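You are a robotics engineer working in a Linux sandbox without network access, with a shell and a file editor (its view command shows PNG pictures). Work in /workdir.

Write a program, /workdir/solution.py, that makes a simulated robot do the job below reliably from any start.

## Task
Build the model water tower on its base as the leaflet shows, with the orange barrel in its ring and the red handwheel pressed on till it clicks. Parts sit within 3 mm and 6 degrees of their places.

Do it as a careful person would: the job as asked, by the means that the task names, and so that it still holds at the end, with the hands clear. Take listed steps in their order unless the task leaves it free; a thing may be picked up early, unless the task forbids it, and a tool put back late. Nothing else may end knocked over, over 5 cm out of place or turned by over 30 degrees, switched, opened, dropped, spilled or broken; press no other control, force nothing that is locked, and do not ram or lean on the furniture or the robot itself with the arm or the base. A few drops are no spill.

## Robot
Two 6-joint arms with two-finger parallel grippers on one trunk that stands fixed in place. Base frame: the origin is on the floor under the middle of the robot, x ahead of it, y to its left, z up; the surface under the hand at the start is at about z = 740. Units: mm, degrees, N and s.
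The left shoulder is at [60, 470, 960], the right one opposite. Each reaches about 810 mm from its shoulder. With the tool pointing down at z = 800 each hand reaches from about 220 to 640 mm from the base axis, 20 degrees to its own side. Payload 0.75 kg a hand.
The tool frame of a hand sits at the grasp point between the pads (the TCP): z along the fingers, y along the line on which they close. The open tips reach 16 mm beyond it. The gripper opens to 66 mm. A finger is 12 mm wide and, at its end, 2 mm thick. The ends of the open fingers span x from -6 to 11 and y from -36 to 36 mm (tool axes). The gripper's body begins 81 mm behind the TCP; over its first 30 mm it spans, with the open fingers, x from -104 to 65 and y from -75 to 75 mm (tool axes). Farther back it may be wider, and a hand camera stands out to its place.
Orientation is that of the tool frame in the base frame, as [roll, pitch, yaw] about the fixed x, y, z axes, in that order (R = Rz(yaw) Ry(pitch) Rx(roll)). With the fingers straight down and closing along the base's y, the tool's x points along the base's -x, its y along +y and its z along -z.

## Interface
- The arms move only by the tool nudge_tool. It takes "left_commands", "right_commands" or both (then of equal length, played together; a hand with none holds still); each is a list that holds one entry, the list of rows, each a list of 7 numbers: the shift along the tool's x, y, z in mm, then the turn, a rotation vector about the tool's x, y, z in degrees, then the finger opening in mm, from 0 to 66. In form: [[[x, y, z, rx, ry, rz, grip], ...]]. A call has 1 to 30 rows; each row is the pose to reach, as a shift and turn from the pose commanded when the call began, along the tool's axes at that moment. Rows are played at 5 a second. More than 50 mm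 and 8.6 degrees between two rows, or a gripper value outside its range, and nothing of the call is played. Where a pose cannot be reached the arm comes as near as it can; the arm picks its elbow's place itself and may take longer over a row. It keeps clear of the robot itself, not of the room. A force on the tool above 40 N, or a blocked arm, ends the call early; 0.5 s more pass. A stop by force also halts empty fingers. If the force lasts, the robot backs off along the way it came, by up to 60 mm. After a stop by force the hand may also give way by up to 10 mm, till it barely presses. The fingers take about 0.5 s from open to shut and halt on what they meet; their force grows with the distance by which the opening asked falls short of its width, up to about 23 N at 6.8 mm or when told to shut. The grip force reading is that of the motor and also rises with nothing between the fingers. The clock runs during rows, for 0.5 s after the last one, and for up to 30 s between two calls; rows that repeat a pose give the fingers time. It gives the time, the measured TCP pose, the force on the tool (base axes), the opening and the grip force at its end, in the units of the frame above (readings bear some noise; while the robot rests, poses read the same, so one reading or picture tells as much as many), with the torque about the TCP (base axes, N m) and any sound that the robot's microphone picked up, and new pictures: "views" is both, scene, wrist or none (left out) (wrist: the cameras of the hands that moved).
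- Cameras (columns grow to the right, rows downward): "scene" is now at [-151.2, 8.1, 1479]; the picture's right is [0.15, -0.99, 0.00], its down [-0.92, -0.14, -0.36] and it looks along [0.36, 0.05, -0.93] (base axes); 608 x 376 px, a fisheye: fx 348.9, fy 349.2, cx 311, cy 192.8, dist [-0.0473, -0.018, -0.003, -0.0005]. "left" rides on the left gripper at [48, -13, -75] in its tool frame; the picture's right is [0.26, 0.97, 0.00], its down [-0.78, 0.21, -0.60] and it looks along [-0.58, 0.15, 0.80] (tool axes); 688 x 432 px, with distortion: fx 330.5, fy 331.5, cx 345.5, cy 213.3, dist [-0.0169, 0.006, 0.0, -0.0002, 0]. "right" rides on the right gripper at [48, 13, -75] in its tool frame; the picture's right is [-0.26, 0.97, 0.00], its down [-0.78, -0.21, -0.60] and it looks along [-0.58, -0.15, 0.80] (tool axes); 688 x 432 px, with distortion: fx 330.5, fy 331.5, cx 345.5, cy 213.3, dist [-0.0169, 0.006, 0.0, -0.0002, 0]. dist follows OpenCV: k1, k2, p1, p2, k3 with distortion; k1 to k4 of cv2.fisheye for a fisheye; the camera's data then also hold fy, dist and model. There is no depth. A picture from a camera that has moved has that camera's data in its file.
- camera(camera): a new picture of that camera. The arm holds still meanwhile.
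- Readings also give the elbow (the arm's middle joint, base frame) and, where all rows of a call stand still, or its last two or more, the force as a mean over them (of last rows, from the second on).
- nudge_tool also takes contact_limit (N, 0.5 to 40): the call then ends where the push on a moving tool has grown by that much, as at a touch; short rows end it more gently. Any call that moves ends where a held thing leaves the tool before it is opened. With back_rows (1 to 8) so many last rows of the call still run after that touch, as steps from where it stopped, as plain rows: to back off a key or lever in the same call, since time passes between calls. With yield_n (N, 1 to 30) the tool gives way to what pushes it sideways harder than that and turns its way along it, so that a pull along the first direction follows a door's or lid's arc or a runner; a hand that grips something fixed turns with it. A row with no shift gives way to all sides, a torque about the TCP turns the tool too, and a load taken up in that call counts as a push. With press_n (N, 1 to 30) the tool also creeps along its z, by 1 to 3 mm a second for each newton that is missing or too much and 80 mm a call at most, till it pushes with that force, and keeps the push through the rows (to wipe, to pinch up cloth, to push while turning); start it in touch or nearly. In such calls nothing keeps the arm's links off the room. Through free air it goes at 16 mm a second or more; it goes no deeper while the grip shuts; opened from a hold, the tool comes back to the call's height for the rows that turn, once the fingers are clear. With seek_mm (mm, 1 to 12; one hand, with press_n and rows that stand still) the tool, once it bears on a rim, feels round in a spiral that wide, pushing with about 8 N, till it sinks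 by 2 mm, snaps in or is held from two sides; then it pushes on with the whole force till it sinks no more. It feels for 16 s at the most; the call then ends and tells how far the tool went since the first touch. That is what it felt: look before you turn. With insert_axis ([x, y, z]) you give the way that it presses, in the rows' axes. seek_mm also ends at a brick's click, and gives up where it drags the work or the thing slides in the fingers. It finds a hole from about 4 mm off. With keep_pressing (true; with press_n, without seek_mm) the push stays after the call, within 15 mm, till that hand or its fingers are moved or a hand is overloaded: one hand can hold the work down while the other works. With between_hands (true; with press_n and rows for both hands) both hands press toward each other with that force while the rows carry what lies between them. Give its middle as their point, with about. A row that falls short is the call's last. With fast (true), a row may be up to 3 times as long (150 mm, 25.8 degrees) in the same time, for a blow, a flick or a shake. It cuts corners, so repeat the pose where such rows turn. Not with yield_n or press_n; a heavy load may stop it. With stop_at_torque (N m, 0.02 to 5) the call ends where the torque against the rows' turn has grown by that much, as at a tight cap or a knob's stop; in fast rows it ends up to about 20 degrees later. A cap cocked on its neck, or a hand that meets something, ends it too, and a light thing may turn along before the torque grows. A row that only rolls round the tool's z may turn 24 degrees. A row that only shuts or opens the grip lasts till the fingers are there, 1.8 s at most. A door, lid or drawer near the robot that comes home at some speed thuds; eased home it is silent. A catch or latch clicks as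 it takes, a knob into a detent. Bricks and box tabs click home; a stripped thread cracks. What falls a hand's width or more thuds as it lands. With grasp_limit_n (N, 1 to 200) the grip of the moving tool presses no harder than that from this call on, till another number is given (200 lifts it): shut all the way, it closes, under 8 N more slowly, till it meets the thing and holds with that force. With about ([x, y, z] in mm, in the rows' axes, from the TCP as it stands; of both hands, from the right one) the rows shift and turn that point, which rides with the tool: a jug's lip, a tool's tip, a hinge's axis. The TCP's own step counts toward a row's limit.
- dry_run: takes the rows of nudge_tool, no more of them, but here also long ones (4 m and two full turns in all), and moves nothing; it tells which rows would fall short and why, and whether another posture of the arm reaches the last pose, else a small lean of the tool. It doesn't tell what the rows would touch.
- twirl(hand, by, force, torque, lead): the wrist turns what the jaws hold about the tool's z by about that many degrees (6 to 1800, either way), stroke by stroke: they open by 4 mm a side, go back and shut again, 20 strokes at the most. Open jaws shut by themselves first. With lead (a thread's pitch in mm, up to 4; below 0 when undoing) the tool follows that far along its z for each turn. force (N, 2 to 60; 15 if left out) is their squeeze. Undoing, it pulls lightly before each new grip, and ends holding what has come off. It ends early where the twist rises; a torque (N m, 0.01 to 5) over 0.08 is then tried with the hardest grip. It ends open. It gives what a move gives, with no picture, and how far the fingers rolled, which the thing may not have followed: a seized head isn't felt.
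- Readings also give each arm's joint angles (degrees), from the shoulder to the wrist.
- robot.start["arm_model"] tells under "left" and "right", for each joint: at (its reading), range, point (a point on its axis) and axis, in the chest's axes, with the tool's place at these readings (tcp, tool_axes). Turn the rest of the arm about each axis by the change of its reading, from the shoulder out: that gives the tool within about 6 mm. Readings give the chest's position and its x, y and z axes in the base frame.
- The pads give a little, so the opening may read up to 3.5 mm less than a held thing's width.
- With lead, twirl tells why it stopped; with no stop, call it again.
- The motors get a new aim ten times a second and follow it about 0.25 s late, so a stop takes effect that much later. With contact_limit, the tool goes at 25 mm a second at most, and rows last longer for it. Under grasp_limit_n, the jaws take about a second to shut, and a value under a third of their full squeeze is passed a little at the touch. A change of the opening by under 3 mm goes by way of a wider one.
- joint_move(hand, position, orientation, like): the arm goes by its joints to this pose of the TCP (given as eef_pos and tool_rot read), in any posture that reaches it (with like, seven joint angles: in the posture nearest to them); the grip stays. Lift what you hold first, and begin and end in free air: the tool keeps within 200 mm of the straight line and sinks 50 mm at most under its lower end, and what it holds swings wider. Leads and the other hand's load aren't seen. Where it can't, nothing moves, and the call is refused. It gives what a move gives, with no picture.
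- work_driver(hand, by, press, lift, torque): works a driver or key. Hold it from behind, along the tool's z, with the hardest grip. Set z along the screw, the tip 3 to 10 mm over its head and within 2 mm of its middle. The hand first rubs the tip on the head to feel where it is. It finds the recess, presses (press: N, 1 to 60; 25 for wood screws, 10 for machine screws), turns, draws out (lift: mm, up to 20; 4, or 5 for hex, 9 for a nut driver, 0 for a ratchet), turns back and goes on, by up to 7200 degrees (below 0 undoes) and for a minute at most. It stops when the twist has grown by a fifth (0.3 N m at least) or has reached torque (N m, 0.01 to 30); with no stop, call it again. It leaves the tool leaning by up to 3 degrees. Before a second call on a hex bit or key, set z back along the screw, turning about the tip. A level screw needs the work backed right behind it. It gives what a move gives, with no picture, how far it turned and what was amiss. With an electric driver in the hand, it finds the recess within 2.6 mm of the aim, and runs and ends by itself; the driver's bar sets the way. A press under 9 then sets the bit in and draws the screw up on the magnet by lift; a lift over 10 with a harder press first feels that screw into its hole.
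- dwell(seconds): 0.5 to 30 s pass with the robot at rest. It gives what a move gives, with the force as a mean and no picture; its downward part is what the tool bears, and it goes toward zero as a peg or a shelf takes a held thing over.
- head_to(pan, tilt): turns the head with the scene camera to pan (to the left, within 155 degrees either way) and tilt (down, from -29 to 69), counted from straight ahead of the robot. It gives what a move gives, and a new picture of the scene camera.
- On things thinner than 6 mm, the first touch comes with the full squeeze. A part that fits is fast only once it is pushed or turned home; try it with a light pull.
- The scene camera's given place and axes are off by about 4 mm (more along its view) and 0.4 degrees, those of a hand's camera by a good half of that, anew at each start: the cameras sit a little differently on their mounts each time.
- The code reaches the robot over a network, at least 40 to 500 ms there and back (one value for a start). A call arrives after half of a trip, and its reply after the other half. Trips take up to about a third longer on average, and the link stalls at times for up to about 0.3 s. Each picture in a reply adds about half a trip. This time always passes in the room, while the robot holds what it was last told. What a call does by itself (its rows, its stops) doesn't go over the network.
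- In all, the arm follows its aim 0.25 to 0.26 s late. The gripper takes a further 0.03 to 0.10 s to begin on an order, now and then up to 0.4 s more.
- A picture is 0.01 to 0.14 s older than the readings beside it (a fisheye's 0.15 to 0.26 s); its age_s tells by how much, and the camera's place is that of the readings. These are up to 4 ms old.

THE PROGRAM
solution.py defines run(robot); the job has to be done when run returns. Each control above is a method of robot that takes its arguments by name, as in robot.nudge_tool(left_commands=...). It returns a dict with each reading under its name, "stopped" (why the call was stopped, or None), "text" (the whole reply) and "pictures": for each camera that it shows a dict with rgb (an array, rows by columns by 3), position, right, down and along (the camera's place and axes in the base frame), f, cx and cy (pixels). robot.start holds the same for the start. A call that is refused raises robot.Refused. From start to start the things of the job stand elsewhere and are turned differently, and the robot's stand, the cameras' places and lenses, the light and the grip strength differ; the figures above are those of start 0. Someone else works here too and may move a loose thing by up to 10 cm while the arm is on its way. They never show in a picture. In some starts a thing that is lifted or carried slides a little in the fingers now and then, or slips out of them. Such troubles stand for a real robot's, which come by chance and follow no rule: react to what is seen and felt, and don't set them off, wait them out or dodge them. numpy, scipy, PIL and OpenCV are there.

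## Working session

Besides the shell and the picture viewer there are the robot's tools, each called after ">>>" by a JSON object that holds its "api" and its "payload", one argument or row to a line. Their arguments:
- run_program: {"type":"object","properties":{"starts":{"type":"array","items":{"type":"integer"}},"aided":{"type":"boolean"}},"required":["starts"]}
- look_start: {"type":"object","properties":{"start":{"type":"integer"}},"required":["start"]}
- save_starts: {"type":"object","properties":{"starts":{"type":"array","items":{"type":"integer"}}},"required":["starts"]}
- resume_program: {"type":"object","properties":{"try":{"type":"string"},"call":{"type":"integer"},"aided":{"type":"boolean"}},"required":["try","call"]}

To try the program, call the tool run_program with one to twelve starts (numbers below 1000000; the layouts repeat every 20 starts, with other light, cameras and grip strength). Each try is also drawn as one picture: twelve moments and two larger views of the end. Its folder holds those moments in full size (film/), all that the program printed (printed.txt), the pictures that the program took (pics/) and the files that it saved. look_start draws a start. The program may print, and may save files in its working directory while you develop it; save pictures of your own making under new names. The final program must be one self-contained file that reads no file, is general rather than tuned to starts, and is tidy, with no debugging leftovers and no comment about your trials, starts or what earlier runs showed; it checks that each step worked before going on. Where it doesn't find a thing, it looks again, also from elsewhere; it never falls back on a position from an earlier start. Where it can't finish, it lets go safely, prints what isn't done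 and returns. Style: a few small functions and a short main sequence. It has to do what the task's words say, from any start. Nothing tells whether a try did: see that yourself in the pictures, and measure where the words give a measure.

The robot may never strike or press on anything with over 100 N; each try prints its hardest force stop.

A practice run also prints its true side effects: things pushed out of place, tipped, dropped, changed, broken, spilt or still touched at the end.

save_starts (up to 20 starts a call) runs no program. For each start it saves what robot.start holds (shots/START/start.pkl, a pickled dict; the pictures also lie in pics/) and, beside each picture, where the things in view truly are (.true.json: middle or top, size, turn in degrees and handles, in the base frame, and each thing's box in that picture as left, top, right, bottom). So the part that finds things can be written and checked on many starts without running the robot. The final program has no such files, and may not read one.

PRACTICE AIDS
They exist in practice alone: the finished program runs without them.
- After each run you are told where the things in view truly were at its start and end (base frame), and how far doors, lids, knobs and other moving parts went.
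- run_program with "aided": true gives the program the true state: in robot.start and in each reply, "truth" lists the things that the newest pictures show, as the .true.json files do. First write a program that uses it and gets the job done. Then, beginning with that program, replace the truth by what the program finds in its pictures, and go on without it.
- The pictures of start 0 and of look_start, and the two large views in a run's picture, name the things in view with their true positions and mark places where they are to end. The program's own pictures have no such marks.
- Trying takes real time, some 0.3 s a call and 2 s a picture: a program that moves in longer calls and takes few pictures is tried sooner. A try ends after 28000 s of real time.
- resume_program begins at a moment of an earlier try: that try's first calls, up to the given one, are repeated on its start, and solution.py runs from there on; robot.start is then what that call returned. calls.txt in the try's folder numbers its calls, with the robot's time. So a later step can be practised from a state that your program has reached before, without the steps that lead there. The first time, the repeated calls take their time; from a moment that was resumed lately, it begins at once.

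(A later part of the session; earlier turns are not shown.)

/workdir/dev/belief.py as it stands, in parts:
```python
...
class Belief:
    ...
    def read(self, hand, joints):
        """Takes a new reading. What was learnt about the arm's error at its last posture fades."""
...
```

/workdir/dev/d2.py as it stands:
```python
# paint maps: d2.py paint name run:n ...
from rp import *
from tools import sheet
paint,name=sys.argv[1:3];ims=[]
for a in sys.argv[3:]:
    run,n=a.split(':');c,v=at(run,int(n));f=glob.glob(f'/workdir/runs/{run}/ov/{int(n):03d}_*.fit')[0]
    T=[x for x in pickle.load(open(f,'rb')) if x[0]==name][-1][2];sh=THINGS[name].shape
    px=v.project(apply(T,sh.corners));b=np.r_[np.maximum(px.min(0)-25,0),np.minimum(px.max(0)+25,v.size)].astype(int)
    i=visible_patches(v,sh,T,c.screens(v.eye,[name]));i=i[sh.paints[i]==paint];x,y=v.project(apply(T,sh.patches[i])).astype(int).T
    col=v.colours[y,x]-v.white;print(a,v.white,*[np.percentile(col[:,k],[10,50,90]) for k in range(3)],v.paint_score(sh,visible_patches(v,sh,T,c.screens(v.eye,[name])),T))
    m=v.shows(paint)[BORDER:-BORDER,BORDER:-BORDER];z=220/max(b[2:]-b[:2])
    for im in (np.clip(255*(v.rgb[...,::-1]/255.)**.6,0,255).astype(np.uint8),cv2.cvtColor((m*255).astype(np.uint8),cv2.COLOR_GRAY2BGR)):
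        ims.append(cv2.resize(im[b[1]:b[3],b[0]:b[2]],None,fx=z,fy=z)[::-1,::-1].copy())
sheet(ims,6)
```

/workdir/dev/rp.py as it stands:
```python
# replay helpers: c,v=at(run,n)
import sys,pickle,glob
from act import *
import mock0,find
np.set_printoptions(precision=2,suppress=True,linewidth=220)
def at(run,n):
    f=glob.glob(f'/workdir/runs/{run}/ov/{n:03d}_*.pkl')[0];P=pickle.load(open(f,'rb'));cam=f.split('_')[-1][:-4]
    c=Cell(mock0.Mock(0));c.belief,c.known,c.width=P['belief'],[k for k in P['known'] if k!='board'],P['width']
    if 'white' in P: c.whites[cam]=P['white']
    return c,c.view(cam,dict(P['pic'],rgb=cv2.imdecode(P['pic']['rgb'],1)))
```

```bash
cd /workdir/runs; f(){ awk "/install $2/{f=1} /CHECKPOINT $2/{f=0} f" $1/log.txt | grep -v "travel\|grip [lr]" | cut -c1-165; }; f 019_start13 ladder | awk '/plan ladder/{n++} n>=3' | grep -v "see.*\(platform\|base\)" | head -70; cd ../dev; python3 d2.py cream cream 019_start3:461 019_start3:467 019_start6:516 019_start6:522 019_start6:528; cp v/a.png v/b.png; python3 d2.py green green 019_start13:489
```

```text
 625.5 #370    plan ladder left lean 10 w4 from [384.8  27.6 752.3] 1 tilt 1 to seat [386.7  29.3 753.1] -180 0.1s
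 625.5 #370    pick left ladder [ 4 0] 128.9
 629.6 #372     see 372_left ladder True m0.61 n207 d[-4.6 -1.5 -0.6 -0.6  1.5  0.5] sd[2.6 2.6 2.1 1.8 1.8 1.9] 
 632.9 #374     slide left by [  6.2  -0.7 -32.8] miss [0.8 1.1 1.6] [-0.2  0.1  0.2] F[ 0.4 -2.2  2.5] w19.9
 632.9 #375     see 375_left ladder True m0.60 n182 d[-0.1 -0.4  0.4  0.   0.1 -0.1] sd[1.5 0.5 1.  0.2 0.6 0.3] 
 634.4 #376     slide left by [  2.5  -0.7 -18.9] miss [-1.5 -0.5  2.1] [-0.1  0.2  0.2] F[ 0.7 -1.7  1.9] w19.9
 635.2 #377     slide left by [ 1.5  0.5 -2.1] miss [-0.9 -0.6  0.5] [-0.2  0.  -0.1] F[ 0.3 -0.8  1.9] w19.9
 641.7 #379     slide left by [  0.    0.  128.9] miss [ 0.3  1.6 -0.6] [0.  0.1 0. ] F[-5.7  8.  -3.9] w1.4
 641.7 #380     see 380_left ladder True m0.61 n411 d[ 2.1  0.5  0.7  0.4 -1.3 -0.2] sd[5.6 2.7 1.  1.2 2.5 1.2] 
 641.7 #380    insert left ladder
 641.7 #380     carry left ladder
 647.8 #382     watch left ladder 108.9
 659.8 #383     pass_gate left ladder [108.9 platform] 19
 659.8 #385      see 384_left ladder True m0.56 n403 d[ 1.2  0.   0.   0.1 -0.5  0.6] sd[4.  1.9 1.  0.8 1.8 0.9] 
 659.8 #385      see 385_right ladder True m0.50 n450 d[-0.5 -0.3  1.7 -0.2  0.6 -0.2] sd[0.8 0.3 0.8 0.2 0.4 0.3] 
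 661.7 #386      slide left by [  0.1  -0.3 -14.8] miss [-1.4 -0.5  0.1] [ 0.1 -0.1 -0.2] F[ 4.9 -8.9  2.4] w1.4
 661.7 #388      see 387_left ladder True m0.54 n407 d[ 1.   0.3 -0.4  0.1 -0.5  0.2] sd[3.9 1.9 0.8 0.8 1.8 0.9] 
 661.7 #388      see 388_right ladder True m0.53 n450 d[-1.2 -0.5  0.4 -0.1  0.5 -0.4] sd[0.8 0.3 0.6 0.2 0.4 0.3] 
 663.2 #389      slide left by [ 1.2  0.3 -2.9] miss [-1.4  0.9 -2.8] [-0.1  0.3 -0. ] F[ 0.8 -2.3  3.5] w1.4
 664.0 #390      slide left by [ 1.4 -0.9  2.8] miss [0.1 2.2 0.4] [ 0.2  0.  -0.1] F[-5.4  7.6 -3.8] w1.4
 664.8 #391      slide left by [-0.1 -2.2 -0.4] miss [-0.1  1.   0.2] [ 0.1  0.  -0.1] F[-5.7  8.3 -2. ] w1.4
 665.6 #392      slide left by [ 0.1 -1.  -0.2] miss [-0.  -0.1  0.8] [ 0. -0. -0.] F[-4.7  7.1 -2.7] w1.4
 665.6 #392      sink left ladder 102.9
 667.0 #393       slide left by [  0.    0.1 -11.8] miss [ 0.1 -0.2 -1.1] [ 0.1  0.1 -0. ] F[ 6.2 -8.3  2.2] w1.4
 667.0 #393      sink left ladder 19
 668.8 #394       slide left by [ -0.1   0.2 -16. ] miss [-0.5 -0.5  0.8] [-0.1  0.   0.2] F[ 5.4 -6.9  0.9] w1.4
 670.7 #395       slide left by [  0.5   0.5 -16. ] miss [-0.7 -0.7  2.5] [-0.3  0.   0.3] F[ 3.5 -5.6  1.1] w1.4
 672.3 #396       slide left by [  0.7   0.7 -16. ] miss [-1.3 -0.9  2.3] [-0.4 -0.   0.2] F[ 0.3 -1.3  1.9] w1.4
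 673.9 #397       slide left by [  1.3   0.9 -16. ] miss [-1.6 -0.9  1.9] [-0.5 -0.   0.3] F[ 0.5 -1.   1.6] w1.4
 675.5 #398       slide left by [  1.6   0.9 -16. ] miss [-1.5 -1.7  1.8] [-0.6 -0.   0. ] F[ 0.1 -1.   1.5] w1.4
 676.9 #399       slide left by [  1.5   1.7 -12.1] miss [-1.3 -1.4  0.8] [-0.6 -0.   0.1] F[ 0.4 -1.   1.7] w1.4
 676.9 #399     watch left ladder 10
 679.0 #400     pass_gate left ladder [10 base] 2
 679.0 #402      see 401_left ladder True m0.65 n127 d[-0.9 -0.5 -0.3 -0.3  0.3 -0.4] sd[3.9 1.9 0.8 0.8 1.8 0.9] 
 679.0 #402      see 402_right ladder True m0.47 n425 d[ 0.4  0.3 -0.3  0.  -0.2  0.3] sd[1.3 0.6 0.7 0.2 0.6 0.5] 
 680.4 #403      slide left by [ 1.1  0.8 -0. ] miss [-0.2  0.2 -0.4] [-0.2  0.1  0.2] F[-2.7  4.1  0.2] w1.4
 680.4 #405      see 404_left ladder True m0.62 n153 d[-7.9 -2.8  0.7 -1.1  3.3  0.8] sd[3.9 1.9 0.8 0.8 1.8 0.9] 
 680.4 #405      see 405_right ladder True m0.45 n394 d[ 3.6  2.1 -1.   0.8 -1.8 -0. ] sd[1.1 0.4 0.6 0.2 0.5 0.6] 
 681.7 #406      slide left by [-0.3  0.1 -2.1] miss [-0.3  0.4  0.8] [ 0.2 -0.3 -0.1] F[-3.6  6.5 -1.7] w1.4
 682.5 #407      slide left by [ 0.3 -0.4 -0.8] miss [-0.3  0.3  0.8] [ 0.  -0.1 -0. ] F[-4.   5.9 -0.6] w1.4
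 682.5 #407      sink left ladder 4
 683.9 #408       slide left by [  0.3  -0.3 -11.8] miss [-0.3 -0.4  6.5] [-0.6 -0.2  0. ] F[-0.1 -0.5  8.6] w1.4
 684.6 #409       slide left by [ 0.3  0.4 -6.5] miss [-0.2 -0.9  6.4] [-0.7 -0.2  0.1] F[-0.8  0.  10.6] w1.4
 686.4 #410       slide left by [ 0.2  0.9 -9.4] miss [ 1.  -2.3  9.4] [-0.9 -0.3  0. ] F[-0.8 -1.5 13.2] w1.4
 688.2 #411       slide left by [ -1.    2.3 -12.4] miss [ 3.  -2.1 12.1] [-1.2 -0.7  0.1] F[-0.2  0.  13.2] w1.4
 690.0 #412       slide left by [ -3.    2.1 -15.1] miss [ 3.7 -3.  15.1] [-1.3 -1.   0.1] F[ 1.6 -3.1 17.3] w1.5
 690.0 #412      relax left
 692.1 #414      slide left by [-3.7  2.9 10. ] miss [-0.2  0.4 -2. ] [-0.   0.1  0.1] F[-0.6  0.9 -2.4] w1.4
 692.1 #416      see 415_left ladder True m0.57 n239 d[ 2.7 -2.6  0.2 -1.  -1.3  2. ] sd[4.  1.9 0.8 0.8 1.8 0.9] 
 692.1 #416      see 416_right ladder True m0.37 n374 d[-0.   1.7 -1.2  0.3 -0.2 -3.2] sd[0.7 0.5 0.7 0.2 0.3 0.5] 
 693.5 #417      slide left by [-0.8  0.6  0.8] miss [ 1.1 -0.1 -1.7] [0.2 0.5 0. ] F[ 5.  -7.  -0.6] w1.4
 693.5 #419      see 418_left ladder True m0.62 n165 d[-3.3 -0.8 -0.  -0.3  2.1  1.7] sd[4.  1.9 0.9 0.8 1.8 0.9] 
 693.5 #419      see 419_right ladder True m0.42 n407 d[ 2.9  1.9 -1.3  0.8 -1.6 -0.9] sd[1.  0.4 0.8 0.2 0.5 0.6] 
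 694.8 #420      slide left by [-0.4  0.5  0.2] miss [ 0.   0.7 -0.7] [-0.1 -0.3  0. ] F[ 2.2 -3.1 -1.9] w1.4
 695.6 #421      slide left by [-0.  -0.7  0.7] miss [-1.   0.5  1.3] [ 0.1 -0.1 -0. ] F[-1.9  3.6  0.2] w1.4
 696.4 #422      slide left by [ 1.  -0.5 -1.3] miss [ 0.1 -0.5  0.7] [ 0.  -0.2 -0.1] F[-3.3  5.9 -0.6] w1.4
 697.2 #423      slide left by [-0.1  0.5 -0.7] miss [ 0.4 -0.2  0.4] [ 0.   0.  -0.1] F[ 0.8 -0.5  1.2] w1.4
 697.2 #423      sink left ladder 4
 698.6 #424       slide left by [ -0.4   0.2 -11.4] miss [0.4 0.4 1.4] [ 0.1  0.1 -0.2] F[ 0.1 -1.3  1.8] w1.4
 698.6 #424      sink left ladder 2
 699.4 #425       slide left by [-0.4 -0.4 -3.4] miss [0.4 0.2 1.5] [ 0.1  0.1 -0.2] F[ 0.6 -1.3  1.8] w1.4
 700.4 #426     slide left by [-0.4 -0.2 -4.5] miss [ 0.9 -0.3  4. ] [-0.1  0.1 -0.1] F[-0.8 -0.6  6.4] w1.4
 700.4 #426     let_go left
 700.4 #426      relax left
 704.4 #429      slide left by [-8.9  1.1 49.2] miss [-0.9  1.1 -0.9] [ 0.2  0.2 -0. ] F[-0.7 -0.1 -2. ] w11.4
 704.4 #430     see 430_right ladder True m0.57 n325 d[-0.   0.3  0.3  0.4 -0.1 -5.5] sd[1.1 1.  3.  2.  2.  2. ] 
 704.4 #431     see 431_left ladder True m0.58 n235 d[-2.1  1.3 -1.2 -0.1 -1.   1.7] sd[1.2 0.6 1.1 0.2 1.6 0.4] 
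 704.4 #431    -> True
 704.4 #431   seated ladder True [-1.7  0.5 -0.9  0.2 -1.2 -3.9]Traceback (most recent call last):
  File "/workdir/dev/d2.py", line 10, in <module>
    col=v.colours[y,x]-v.white;print(a,v.white,*[np.percentile(col[:,k],[10,50,90]) for k in range(3)],v.paint_score(sh,visible_patches(v,sh,T,c.screens(v.eye,[name])),T))
                                                 ~~~~~~~~~~~~~^^^^^^^^^^^^^^^^^^^^^
    return _quantile_unchecked(
        a, q, axis, out, overwrite_input, method, keepdims, weights)
    return _ureduce(a,
                    func=_quantile_ureduce_func,
    ...<5 lines>...
                    overwrite_input=overwrite_input,
                    method=method)
    r = func(a, **kwargs)
    result = _quantile(arr,
                       quantiles=q,
    ...<2 lines>...
                       out=out,
                       weights=wgt)
    slices_having_nans = np.isnan(arr[-1, ...])
                                  ~~~^^^^^^^^^
IndexError: index -1 is out of bounds for axis 0 with size 0
Traceback (most recent call last):
  File "/workdir/dev/d2.py", line 10, in <module>
    col=v.colours[y,x]-v.white;print(a,v.white,*[np.percentile(col[:,k],[10,50,90]) for k in range(3)],v.paint_score(sh,visible_patches(v,sh,T,c.screens(v.eye,[name])),T))
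                                                 ~~~~~~~~~~~~~^^^^^^^^^^^^^^^^^^^^^
IndexError: index -1 is out of bounds for axis 0 with size 0
```

View /workdir/dev/v/b.png

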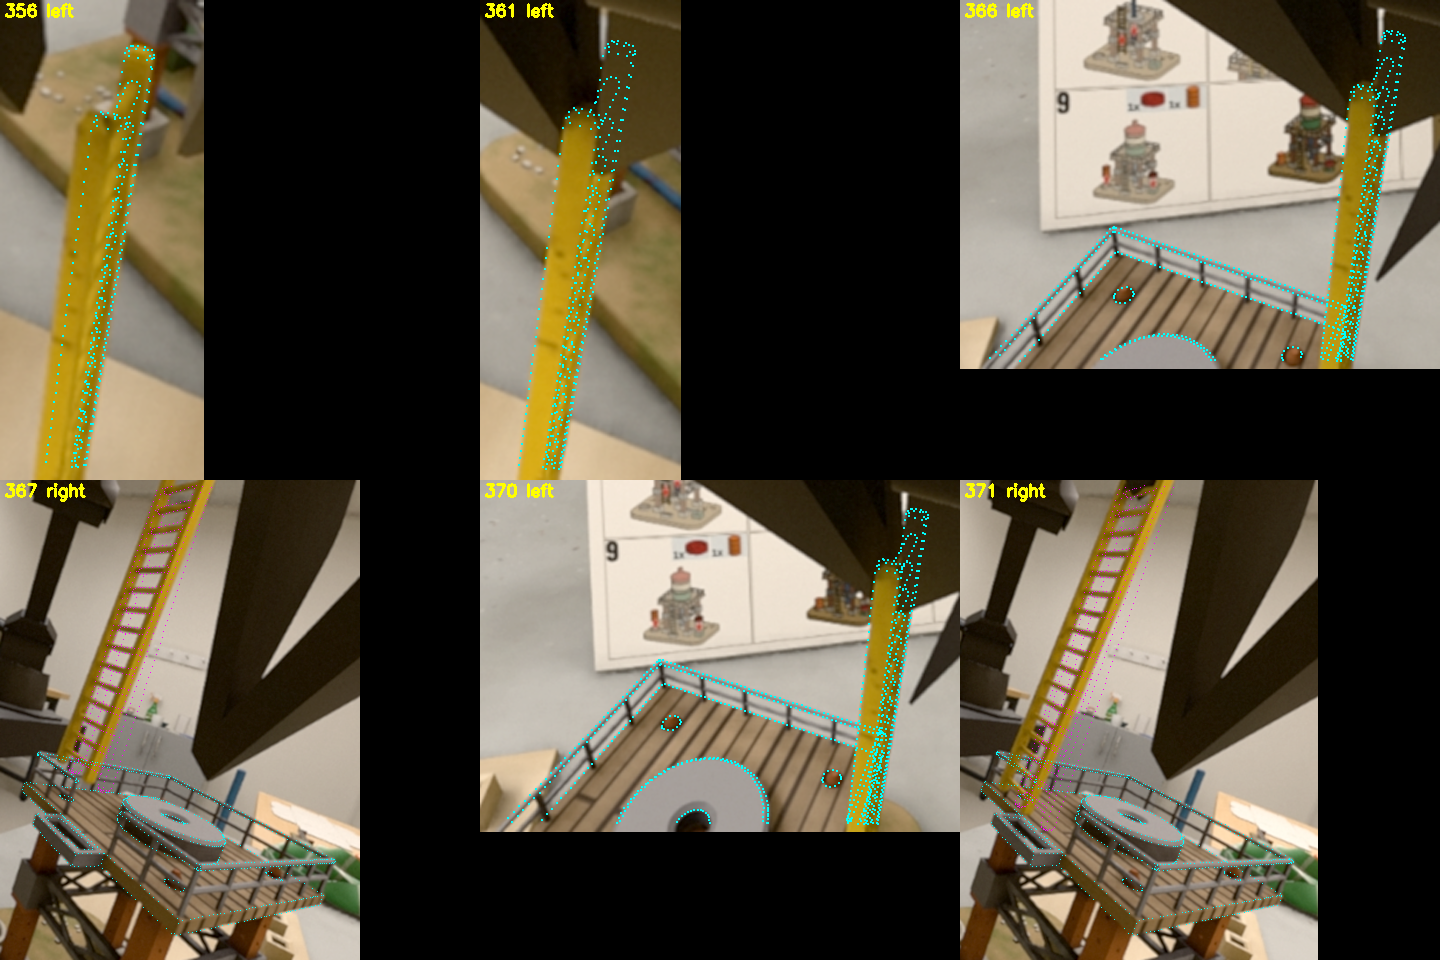

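```bash
cd /workdir/dev; python3 ov.py 019_start13 3 480 364l 365l 370l 419l 430l 431l
```

```text
(no output)
```

View /workdir/dev/v/a.png

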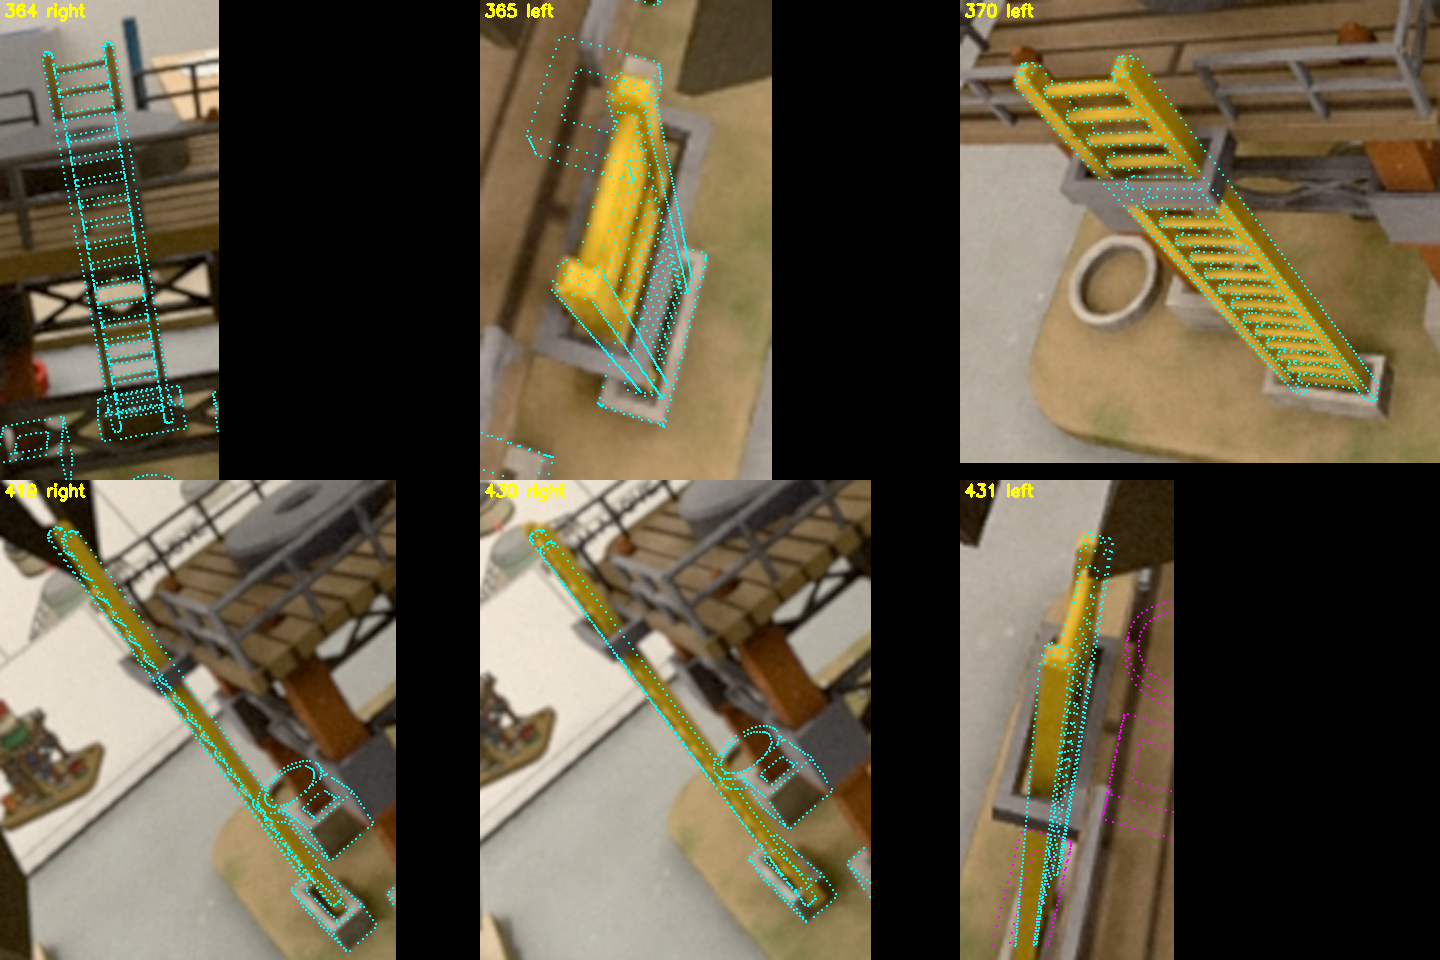

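```bash
cd /workdir/runs; f(){ awk "/install $2/{f=1} /CHECKPOINT $2/{f=0} f" $1/log.txt | grep -v "travel\|grip [lr]" | cut -c1-165; }; f 019_start3 barrel | awk '{n=substr($2,2)+0} n<625 || (n>650 && n<690)' | grep -v "see.* base" | head -75;  f 019_start6 barrel | grep "plan\|!!\|seated\|sight"
```

```text
1179.1 #597  install barrel
1179.1 #597   transfer barrel 0.0
1179.1 #597    plan barrel left lean 50 w21.5 from [552.8 150.9 752.4] -176 tilt 89 to seat [391.3   8.4 755.8] -104 0.4s
1179.1 #597    pick left barrel [ 21.5 0] 30
1188.0 #600     see 600_left barrel True m0.72 n99 d[-2.  -0.3  1.  -0.5 -0.2  0. ] sd[2.1 1.8 1.6 2.5 1.8 0.2] 
1191.6 #602     slide left by [ 19.6   0.5 -23.2] miss [-1.1  0.9  0.6] [ 0.1  0.2 -0.2] F[-4.3  4.1  1.8] w37.6
1191.6 #603     see 603_left barrel True m0.74 n100 d[-0.7  0.2  0.4 -0.1  0.  -0. ] sd[0.3 0.3 0.5 0.2 0.5 0.2] 
1193.5 #604     slide left by [ 12.1  -0.2 -13.9] miss [0.1 1.2 1.1] [-0.1  0.1 -0.1] F[-4.2  3.   2.2] w37.6
1194.4 #605     slide left by [-0.1 -1.2 -1.1] miss [0.3 0.3 0.1] [ 0.   0.1 -0. ] F[-3.8  4.8  2. ] w37.6
1198.1 #607     slide left by [ 0.  0. 30.] miss [ 0.4 -1.   0.8] [-0.4 -0.2  0. ] F[ 4.2 -4.3 -2.8] w20.5
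1198.1 #608     see 608_left barrel True m0.65 n86 d[ 0.5 -0.1 -2.4  0.2  2.9  0.1] sd[1.4 0.6 1.  1.2 2.5 1.2] 
1198.1 #608    insert left barrel
1198.1 #608     carry left barrel
1205.3 #609     watch left barrel 5.5
1209.7 #610     pass_gate left barrel [5.5 base] 2
1209.7 #612      see 611_left barrel True m0.84 n86 d[-0.5  0.3  2.  -0.2 -2.6  0. ] sd[1.  0.5 0.7 0.9 1.8 1.3] 
1209.7 #612      see 612_right barrel True m0.72 n87 d[ 0.1  0.5 -0.9  0.3  0.2  0.1] sd[0.2 0.3 0.3 0.2 0.2 1.1] 
1212.4 #613      slide left by [  0.6  -2.1 -19.9] miss [-1.   0.9 -0.6] [-0.2  0.3 -0.2] F[-4.6  3.8  2.3] w20.5
1213.3 #614      slide left by [ 1.  -0.9  0.6] miss [ 0.7  0.1 -0.2] [ 0.1 -0.1  0. ] F[ 1.5 -0.3 -2.4] w20.5
1213.3 #616      see 615_left barrel True m0.86 n86 d[-0.1 -0.   0.5 -0.3 -0.2 -0.2] sd[1.  0.4 0.7 0.9 1.8 1.4] 
1213.3 #616      see 616_right barrel True m0.72 n88 d[ 0.3  0.1 -0.6  0.2  0.2 -0.2] sd[0.2 0.3 0.3 0.2 0.2 1.1] 
1215.2 #617      slide left by [-1.   0.1 -3.2] miss [ 1.1 -0.3  2.6] [-0.1 -0.3 -0.4] F[ 1.8 -0.7  0.9] w20.5
1216.2 #618      slide left by [-1.1  0.3 -2.6] miss [-0.3  0.3  0.1] [-0.2 -0.1  0.1] F[ 1.9 -0.4  1.9] w20.5
1216.2 #618      sink left barrel 2
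1217.5 #619       slide left by [ 0.3 -0.3 -8.6] miss [0.2 0.3 5.2] [0.1 0.4 0.3] F[-4.8  6.4  8.6] w20.5
1219.5 #620       slide left by [-0.2 -0.3 -8.2] miss [ 1.6 -1.1  8.5] [-0.1  0.6  0.6] F[-7.3 10.5 14.5] w20.5
1221.4 #621       slide left by [ -1.6   1.1 -11.5] miss [ 3.4 -2.2 12.1] [-0.4  0.6  1. ] F[-5.7  8.4 17.8] w20.5
1223.3 #622       slide left by [ -3.4   2.2 -15.1] miss [ 6.1 -3.8 15.4] [-0.6  0.6  1.6] F[-3.1  4.2 18.3] w20.5
1223.3 #622      relax left
1225.6 #624      slide left by [-5.8  3.6  6.9] miss [ 0.7 -0.4 -0.2] [0.1 0.1 0. ] F[ 4.2 -4.9 -2.9] w20.5
1256.4 #652      slide left by [-6.1  3.2  6.4] miss [0.6 0.5 0.6] [-0.1 -0.1  0.1] F[ 3.7 -3.3 -3.8] w20.5
1256.4 #652      !! Trouble the barrel does not go in
1256.4 #652    put_down left barrel
1256.4 #652     carry left barrel
1267.9 #655     see 655_left barrel True m0.63 n87 d[ 0.2 -0.2 -0.8 -0.7  1.2 -0.1] sd[1.  0.4 0.7 0.9 1.8 1.3] 
1269.5 #656     slide left by [-1.1  0.3 -7.8] miss [-1.   1.1 -0.6] [ 0.4 -0.  -0. ] F[-3.5  3.   1.6] w20.5
1270.4 #657     slide left by [ 1.  -1.1  0.6] miss [-0.2  1.1 -1.4] [-0.2  0.4  0.1] F[-3.3  3.1  0.7] w20.5
1271.4 #658     slide left by [ 0.2 -1.1  1.4] miss [ 0.8 -0.4  0.3] [-0.1 -0.2 -0.1] F[ 1.6 -1.3 -3.2] w20.5
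1272.3 #659     slide left by [-0.8  0.4 -0.3] miss [-0.8 -0.2  0. ] [ 0.1  0.2 -0.2] F[ 1.3 -1.6 -2.3] w20.5
1272.3 #659     sink left barrel 3
1274.2 #660      slide left by [  0.8   0.2 -16.1] miss [-0.1 -0.6  1.3] [-0.1 -0.1 -0.3] F[-2.   1.7  1.4] w20.5
1275.6 #661      slide left by [ 0.1  0.6 -8.2] miss [ 1.3 -1.4  7.7] [-0.2 -0.7 -0.4] F[-5.3  4.5  7.7] w20.5
1277.1 #662      slide left by [-1.3  1.4 -9.7] miss [ 1.5 -0.6  2.7] [-0.4 -0.3 -0.2] F[-2.5  2.7  1.9] w20.5
1278.0 #663     slide left by [-1.5  0.6 -3.7] miss [ 1.7 -0.8  3.6] [-0.4 -0.4 -0.3] F[-1.8  2.6  3.3] w20.5
1278.0 #663     let_go left
1278.0 #663      relax left
1282.7 #666      slide left by [-30.9  -0.6  39.3] miss [ 1.4 -0.1  1. ] [-0.4  0.1  0.2] F[ 3.1 -4.  -2.8] w29.5
1282.7 #666   find barrel
1282.7 #666    confirm barrel
1287.3 #669     sight 669_left barrel 0.58[0.73, 0.8, 1.0]@[524, 148, 753] 0.58[0.73, 0.8, 1.0]@[524, 148, 753] 0.53[0.67, 0.79, 1.0]@[556, 151, 751] 0.9s
1293.1 #671     see 671_left barrel True m0.70 n114 d[ 0.3 -0.7  0.3 -0.4 -0.  -0. ] sd[0.6 0.5 0.5 0.3 0.4 0.2] 
1293.1 #671     -> True
1293.1 #671   transfer barrel 0.5
1293.1 #671    plan barrel left lean 50 w21.5 from [523.7 147.6 753.1] 4 tilt 89 to seat [394.    7.8 755.9] -104 0.3s
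1293.1 #671    pick left barrel [ 21.5 0] 30
1298.4 #673     see 673_left barrel True m0.67 n101 d[-0.8 -0.5  1.3  0.   0.3  0. ] sd[2.1 1.7 1.6 2.5 1.8 0.2] 
1302.0 #675     slide left by [ 19.4   3.  -25. ] miss [-0.6  1.7 -0.4] [-0.1  0.4 -0.1] F[-4.2  3.6  2.4] w37.6
1302.0 #676     see 676_left barrel True m0.66 n100 d[-0.6  0.4  0.9  0.  -0.6 -0. ] sd[0.4 0.3 0.5 0.2 0.4 0.2] 
1303.9 #677     slide left by [ 11.7  -1.3 -12.4] miss [-0.8  1.7  0.3] [-0.1 -0.2  0.1] F[-3.7  3.5  2.2] w37.6
1304.8 #678     slide left by [ 0.8 -1.7 -0.3] miss [ 0.3 -0.4 -0. ] [-0.1  0.1  0.1] F[-4.2  3.6  1.5] w37.6
1308.3 #680     slide left by [ 0.  0. 30.] miss [ 0.3 -1.5 -0.2] [ 0.1  0.1 -0.1] F[ 3.5 -4.3 -3.8] w20.5
1308.3 #681     see 681_left barrel True m0.66 n85 d[ 0.6 -0.2 -2.5 -0.   1.8  0.2] sd[1.4 0.6 1.  1.2 2.5 1.2] 
1308.3 #681    insert left barrel
1308.3 #681     carry left barrel
1315.5 #682     watch left barrel 5.5
1320.0 #683     pass_gate left barrel [5.5 base] 2
1320.0 #685      see 684_left barrel True m0.85 n86 d[-0.5  0.4  2.1 -0.1 -2.6  0. ] sd[1.  0.5 0.7 0.9 1.8 1.3] 
1320.0 #685      see 685_right barrel True m0.72 n87 d[ 0.1  0.4 -0.6  0.2  0.2 -0. ] sd[0.2 0.3 0.3 0.2 0.2 1.1] 
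1322.6 #686      slide left by [ -1.3  -2.6 -19.2] miss [-1.   1.5  0. ] [-0.2  0.1  0.2] F[-4.5  4.   2.4] w20.5
1323.5 #687      slide left by [ 1.  -1.5 -0. ] miss [-0.3  0.4 -0.5] [ 0.1  0.2 -0.2] F[-4.7  4.3  1.2] w20.5
1323.5 #689      see 688_left barrel True m0.84 n86 d[-0.1 -0.1  0.4 -0.3 -0.2  0. ] sd[1.  0.4 0.7 0.9 1.8 1.3] 
1323.5 #689      see 689_right barrel True m0.73 n88 d[ 0.3 -0.  -0.9  0.2  0.2 -0.1] sd[0.2 0.3 0.3 0.2 0.2 1.1] 
1145.2 #644    !! Trouble there is no way to grip the barrel
1154.2 #646     sight 646_left barrel 0.61[0.84, 0.73, 1.0]@[524, 192, 747] 0.56[0.74, 0.76, 1.0]@[555, 195, 748] 0.56[0.74, 0.76, 1.0]@[555, 195, 748] 1.0s
1159.0 #648    !! Trouble there is no way to grip the barrel
1165.7 #650     sight 650_left barrel 0.69[0.78, 0.89, 1.0]@[554, 195, 747] 0.63[0.71, 0.88, 1.0]@[523, 191, 746] 0.62[0.71, 0.88, 1.0]@[523, 192, 746] 1.1s
1170.6 #652    plan barrel left lean 60 w21.5 from [554.9 195.2 747.3] -175 tilt 89 to seat [407.   62.6 752.6] -91 0.4s
1214.4 #678   seated barrel True [ 0.5  0.8 -0.3  0.9 -1.7  1.1]
```

```bash
cd /workdir/dev; grep "see" ../runs/019_start3/log.txt | awk '{n=substr($2,2)+0} n>=624 && n<=645' | cut -c1-140; python3 ov.py 019_start3 4 380 603 608 611l 612l 615l 616l 625l 626l; tail -22 ../runs/019_start3/log.txt | cut -c1-150 | grep -v travel
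```

```text
1225.6 #626      see 625_left base True m0.74 n243 d[ 1.1  1.1 -0.1  0.1  0.  -0.3] sd[0.8 0.8 0.3 0.1 0.1 0.5] 
1225.6 #626      see 626_right base True m0.57 n450 d[-1.  -0.3 -0.2 -0.1  0.1  0.1] sd[0.5 0.5 0.4 0.1 0.1 0.2] 
1225.6 #626      see 625_left barrel True m0.86 n86 d[-0.1  0.   0.2 -0.1 -0.  -0.1] sd[1.  0.4 0.7 0.9 1.8 1.3] 
1225.6 #626      see 626_right barrel True m0.71 n87 d[ 0.2  0.  -0.8  0.2  0.2 -0.1] sd[0.2 0.3 0.3 0.2 0.2 1.1] 
1225.6 #628      see 627_left base True m0.77 n241 d[ 0.1  0.3 -0.2  0.1  0.   0. ] sd[0.2 0.2 0.2 0.1 0.1 0.1] 
1225.6 #628      see 628_right base True m0.59 n450 d[-0.  -0.   0.1 -0.1 -0.  -0. ] sd[0.2 0.3 0.2 0.1 0.1 0.1] 
1225.6 #628      see 627_left barrel True m0.86 n86 d[-0.1  0.   0.3 -0.1 -0.2 -0.1] sd[1.  0.4 0.7 0.9 1.8 1.3] 
1225.6 #628      see 628_right barrel True m0.72 n89 d[ 0.2  0.  -0.4  0.2  0.2 -0.1] sd[0.2 0.3 0.3 0.2 0.2 1.1] 
1238.9 #638      see 637_left base True m0.74 n246 d[ 0.2 -0.1  0.1  0.1  0.   0. ] sd[0.8 0.8 0.3 0.1 0.1 0.5] 
1238.9 #638      see 638_right base True m0.60 n450 d[-0.5  0.   0.3 -0.   0.   0. ] sd[0.5 0.4 0.3 0.1 0.1 0.1] 
1238.9 #638      see 637_left barrel True m0.87 n86 d[-0.1 -0.1  0.3 -0.3 -0.2 -0. ] sd[1.  0.4 0.7 0.9 1.8 1.3] 
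1238.9 #638      see 638_right barrel True m0.74 n88 d[ 0.3  0.1 -0.8  0.2  0.2 -0.1] sd[0.2 0.3 0.3 0.2 0.2 1.1] 
1241.9 #642      see 641_left base True m0.72 n245 d[-0.   1.2  0.8  0.2 -0.1  0. ] sd[0.2 0.3 0.2 0.1 0.1 0.1] 
1241.9 #642      see 642_right base True m0.58 n450 d[-0.2 -0.1  0.  -0.1 -0.   0. ] sd[0.3 0.3 0.3 0.1 0.1 0.1] 
1241.9 #642      see 641_left barrel True m0.86 n87 d[-0.1  0.   0.2  0.  -0.2 -0.4] sd[1.  0.4 0.7 0.9 1.8 1.3] 
1241.9 #642      see 642_right barrel True m0.73 n88 d[ 0.2 -0.2 -1.   0.2  0.2 -0. ] sd[0.2 0.3 0.3 0.2 0.2 1.1] 
9903.5 #9847       slide left by [-1.1  2.1 -2. ] miss [ 1.1 -2.1  2. ] [-0.3 -0.1  0.1] F[-0.5 -0.8  4.3] w20.5
9904.4 #9848       slide left by [-1.1  2.1 -2. ] miss [ 1.1 -2.1  2. ] [-0.3 -0.1  0.1] F[1.  0.1 4.7] w20.5
9905.3 #9849       slide left by [-1.1  2.1 -2. ] miss [ 1.1 -2.1  2. ] [-0.3 -0.1  0.1] F[ 0.5 -0.1  3.8] w20.5
9906.3 #9850       slide left by [-1.1  2.1 -2. ] miss [ 1.1 -2.1  2. ] [-0.3 -0.1  0.1] F[ 0.8 -0.2  4.4] w20.5
9907.2 #9851       slide left by [-1.1  2.1 -2. ] miss [ 1.1 -2.1  2. ] [-0.3 -0.1  0.1] F[ 0.5 -0.7  4.7] w20.5
9908.1 #9852       slide left by [-1.1  2.1 -2. ] miss [ 1.1 -2.1  2. ] [-0.3 -0.1  0.1] F[0.9 1.1 5.5] w20.5
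9909.1 #9853       slide left by [-1.1  2.1 -2. ] miss [ 1.1 -2.1  1.9] [-0.3 -0.1  0.1] F[ 1.2 -1.   4.3] w20.5
9909.1 #9853      sink left barrel 2
9910.2 #9854     slide left by [-1.1  2.1 -4.9] miss [ 1.  -2.1  4.7] [-0.5 -0.3 -0. ] F[-0.3  0.   3.5] w20.5
9910.2 #9854     let_go left
9910.2 #9854      relax left
9912.7 #9856      grip left 30 -> 29.5
9914.8 #9857      slide left by [ 9.1 37.  32.4] miss [ 1.  -0.5  2. ] [-0.4 -0.   0.1] F[ 4.1 -3.3 -3. ] w29.5
9914.8 #9858     see 9858_right base True m0.58 n450 d[ 1.1  1.1  0.1 -0.1 -0.  -0.4] sd[0.9 0.8 0.4 0.1 0.1 0.5] 
9914.8 #9858     see 9858_right barrel True m0.79 n83 d[ 0.1  0.6 -0.3  1.5 -0.5  0. ] sd[1.  1.1 3.  2.  2.  2. ] 
9914.8 #9859     see 9859_left base True m0.74 n267 d[ 1.   0.8 -0.1  0.1  0.   0. ] sd[0.5 0.6 0.4 0.1 0.1 0.2] 
9914.8 #9859     see 9859_left barrel True m0.83 n84 d[ 0.2 -0.7  0.6 -1.3 -0.7  0.1] sd[0.5 0.8 0.5 0.6 0.5 1.9] 
9914.8 #9859    -> True
9914.8 #9859   seated barrel True [ 0.4 -0.2 -0.   0.3 -1.2  0.1]
9917.1 #9860  CHECKPOINT barrel 9860
```

View /workdir/dev/v/a.png

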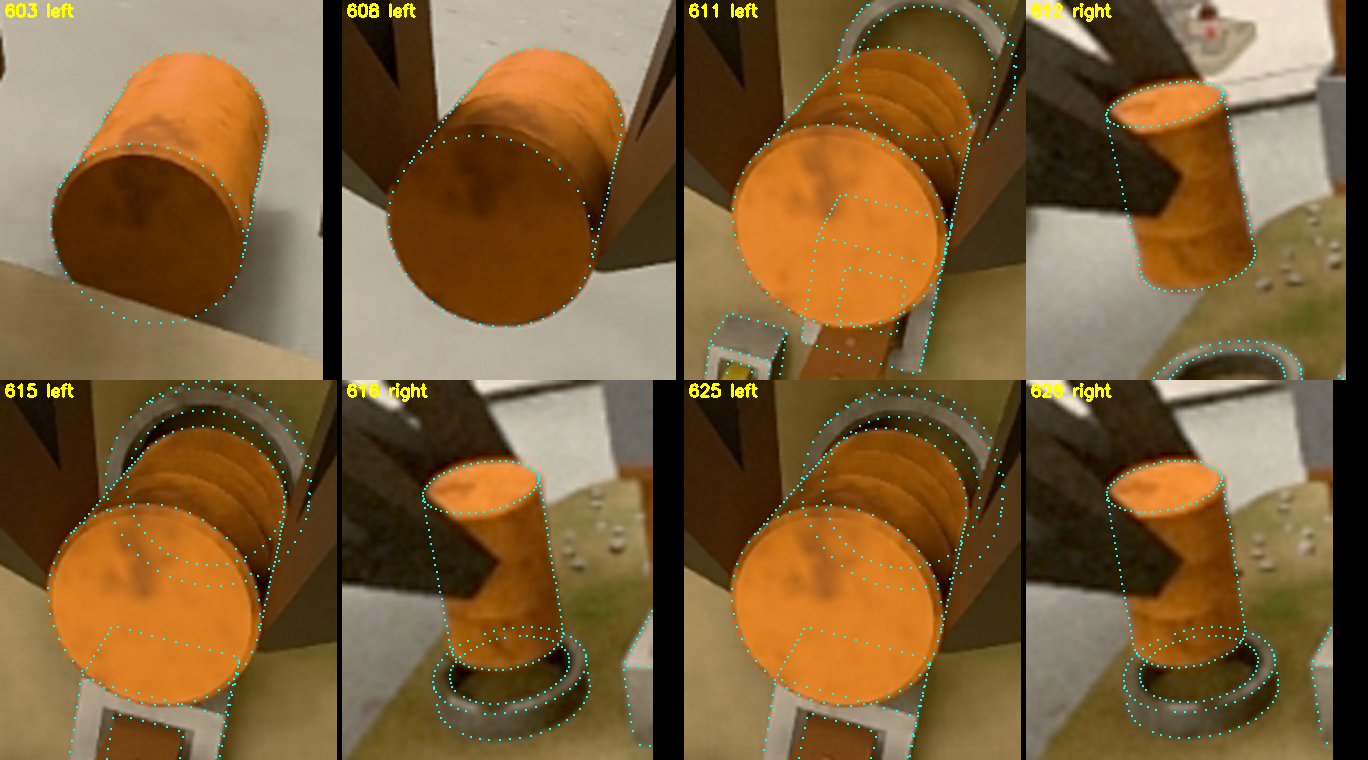

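```bash
cd /workdir/dev; cat > st.py <<'E'
# per part: sim seconds, transfers, gate tries (relax count), pushes that stuck, top vertical force, troubles, final error
import sys,re,glob
import numpy as np
rows={}
for run in sys.argv[1:]:
  for d in sorted(glob.glob(f'/workdir/runs/{run}*')):
    L=open(d+'/log.txt').read().splitlines();out=[];cur=None
    for l in L:
        w=l.split();t=float(w[0])
        if w[2]=='install': cur=dict(n=''.join(w[3:])[:4],t=t,mv=0,st=0,F=0,tr=0,back=0,sink=0)
        if cur is None: continue
        depth=len(l.split('#')[1])-len(l.split('#')[1].lstrip('0123456789 '))-len(w[1])
        if w[2]=='plan': cur['mv']+=1
        if w[2]=='sink': cur['sink']=depth
        elif depth<=cur['sink']: cur['sink']=0
        if w[2]=='slide':
            m=re.search(r'miss \[(.*?)\].*F\[(.*?)\]',l);miss,F=(np.array(x.split(),float) for x in m.groups())
            cur['F']=max(cur['F'],F[2]);cur['st']+=cur['sink']>0 and miss[2]>4
        if w[2]=='!!': cur['tr']+=1
        if w[2]=='->' and w[3]=='False' and cur['sink']: cur['back']+=1
        if w[2]=='CHECKPOINT' or l is L[-1]:
            out.append(f"{cur['n']}:{t-cur['t']:.0f}s"+(f" mv{cur['mv']}" if cur['mv']!=1 else '')+(f" st{cur['st']}" if cur['st'] else '')+(f" back{cur['back']}" if cur['back'] else '')+(f" !{cur['tr']}" if cur['tr'] else '')+(f" F{cur['F']:.0f}" if cur['F']>12 else ''));cur=None
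    print(d.split('/')[-1],' | '.join(out))
E
python3 st.py 019; grep -h "seated" ../runs/019_*/log.txt | cut -c13-100 | sed 's/  */ /g' | sort | awk '{printf "%s;", $0} END{print ""}' | sed 's/ *seated //g' | cut -c1-3000
```

```text
019_start1 leg1:55s | leg2:54s st3 | leg3:51s | leg4:54s st4 | fram:52s | plat:96s mv2 | ladd:448s mv2 st18 !13 F16
019_start13 leg1:47s st4 | leg2:43s st3 | leg3:47s st2 | leg4:48s st1 | fram:52s | plat:49s | ladd:179s mv3 st8 !1 F17 | pipe:68s st5 | gree:56s mv2 !1 | crea:38s | roof:41s | whee:49s st1 | barr:46s
019_start3 leg1:77s st4 F14 | leg2:67s st4 | leg3:53s st1 | leg4:58s | fram:56s | plat:56s | ladd:230s mv2 st1 !1 | pipe:71s st2 | gree:46s | crea:88s mv3 !2 | roof:39s F12 | whee:129s mv3 st1 | barr:8738s mv2 st13 !1 F18
019_start6 leg1:47s st4 F13 | leg2:53s st4 | leg3:54s st3 F14 | leg4:66s st7 | fram:50s st5 | plat:46s | ladd:191s mv3 st6 !2 | pipe:81s st3 | gree:45s | crea:86s mv4 !3 | roof:44s | whee:108s mv2 | barr:71s !2
barrel True [ 0.4 -0.2 -0. 0.3 -1.2 0.1];barrel True [ 0.5 0.8 -0.3 0.9 -1.7 1.1];barrel True [-0.2 1. -0.3 1.6 -0.4 0.8];cream True [ 0.1 -0.7 0.5 0.4 0.3 0.3];cream True [ 0.4 1.1 -0.4 -0.1 -0. 0.4];cream True [-0.6 0.4 -0.3 0. 0.6 0.3];frame True [ 0.5 0.4 0.1 -0.1 -0.2 -0.2];frame True [-0.1 0.2 0.2 -0. -0.2 -0.1];frame True [-0.3 0.3 0.3 0.1 0. 0. ];frame True [-0.5 0.3 0.3 0.1 0. 0. ];green True [ 0.4 0.3 0.2 0.2 -0.1 0.5];green True [-0.2 -0.6 0.5 -0.1 0.2 -0.4];green True [-0.3 0.5 0.5 0. 0.4 -1.5];ladder False [ 0.3 -2.2 -1. -1. -0. 0.9];ladder False [ 1.9 1.7 -0.9 0.7 0.5 -179.2];ladder True [-0.5 0.1 -0.2 0.3 -0.1 0.6];ladder True [-0.7 0.7 -0.5 -0.1 0. 1.2];ladder True [-1.7 0.5 -0.9 0.2 -1.2 -3.9];leg 1 True [ 0.2 -0.1 -0.4 0.3 -0.3 0.1];leg 1 True [ 0.2 0.2 -0.3 0.1 -0.1 -0.8];leg 1 True [ 0.3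 0.1 -0.4 0.4 -0. -0.6];leg 1 True [ 0.4 0. -0.2 0.1 -0.6 0.4];leg 2 True [ 0.2 0.2 -0.3 0. 0. 1.1];leg 2 True [ 0.4 -0.1 -0.3 0.2 -0.1 0.2];leg 2 True [-0.1 -0.5 -0.3 0.1 0.1 -2. ];leg 2 True [-0.1 0.3 -0.2 0.2 -0.2 -0.2];leg 3 True [ 0.2 -0.5 -0.5 -0.1 -0.1 1.8];leg 3 True [-0. 0.1 -0.2 0.2 -0.1 0.2];leg 3 True [-0. 0.5 -0.4 0.1 -0.2 0.9];leg 3 True [-0.1 0.1 -0.2 0.1 0. -0.2];leg 4 True [ 0.2 -0.1 -0.4 0.2 -0.1 -0.3];leg 4 True [ 0.2 0.1 -0.2 0.2 -0.3 -1.2];leg 4 True [-0.1 -0. -0.3 -0. -0. -0. ];leg 4 True [-0.2 0.3 -0. -0.2 0. 0.1];pipe True [ 0.4 0.1 -0.2 0.2 -0.4 -1.3];pipe True [ 0.5 -0.4 -0.3 0.3 -0. -2. ];pipe True [-0.4 0.2 -0.2 -0. -0.2 1.2];platform True [ 0.2 -0.7 0.3 0. 0.6 0.1];platform True [ 0.2 0.4 0.2 -0.1 0.5 0. ];platform True [ 0.6 0.2 0. -0. 0.2 -0.7];platform True [-0.6 -0.1 0.1 -0.3 -0. 0.2];roof True [ 0.4 -0.3 0.6 0.2 -0.5 1. ];roof True [ 1. 0.3 0.2 0.2 -0.2 -1.4];roof True [-0.4 0.7 0.5 0.5 -0.2 0.6];wheel True [ 0.4 0. 2.2 0.2 0. -0. ];wheel True [-0. -0. 0.8 0.2 0.2 -0.4];wheel True [0.2 0.1 1.2 0.2 0. 0.3];
```

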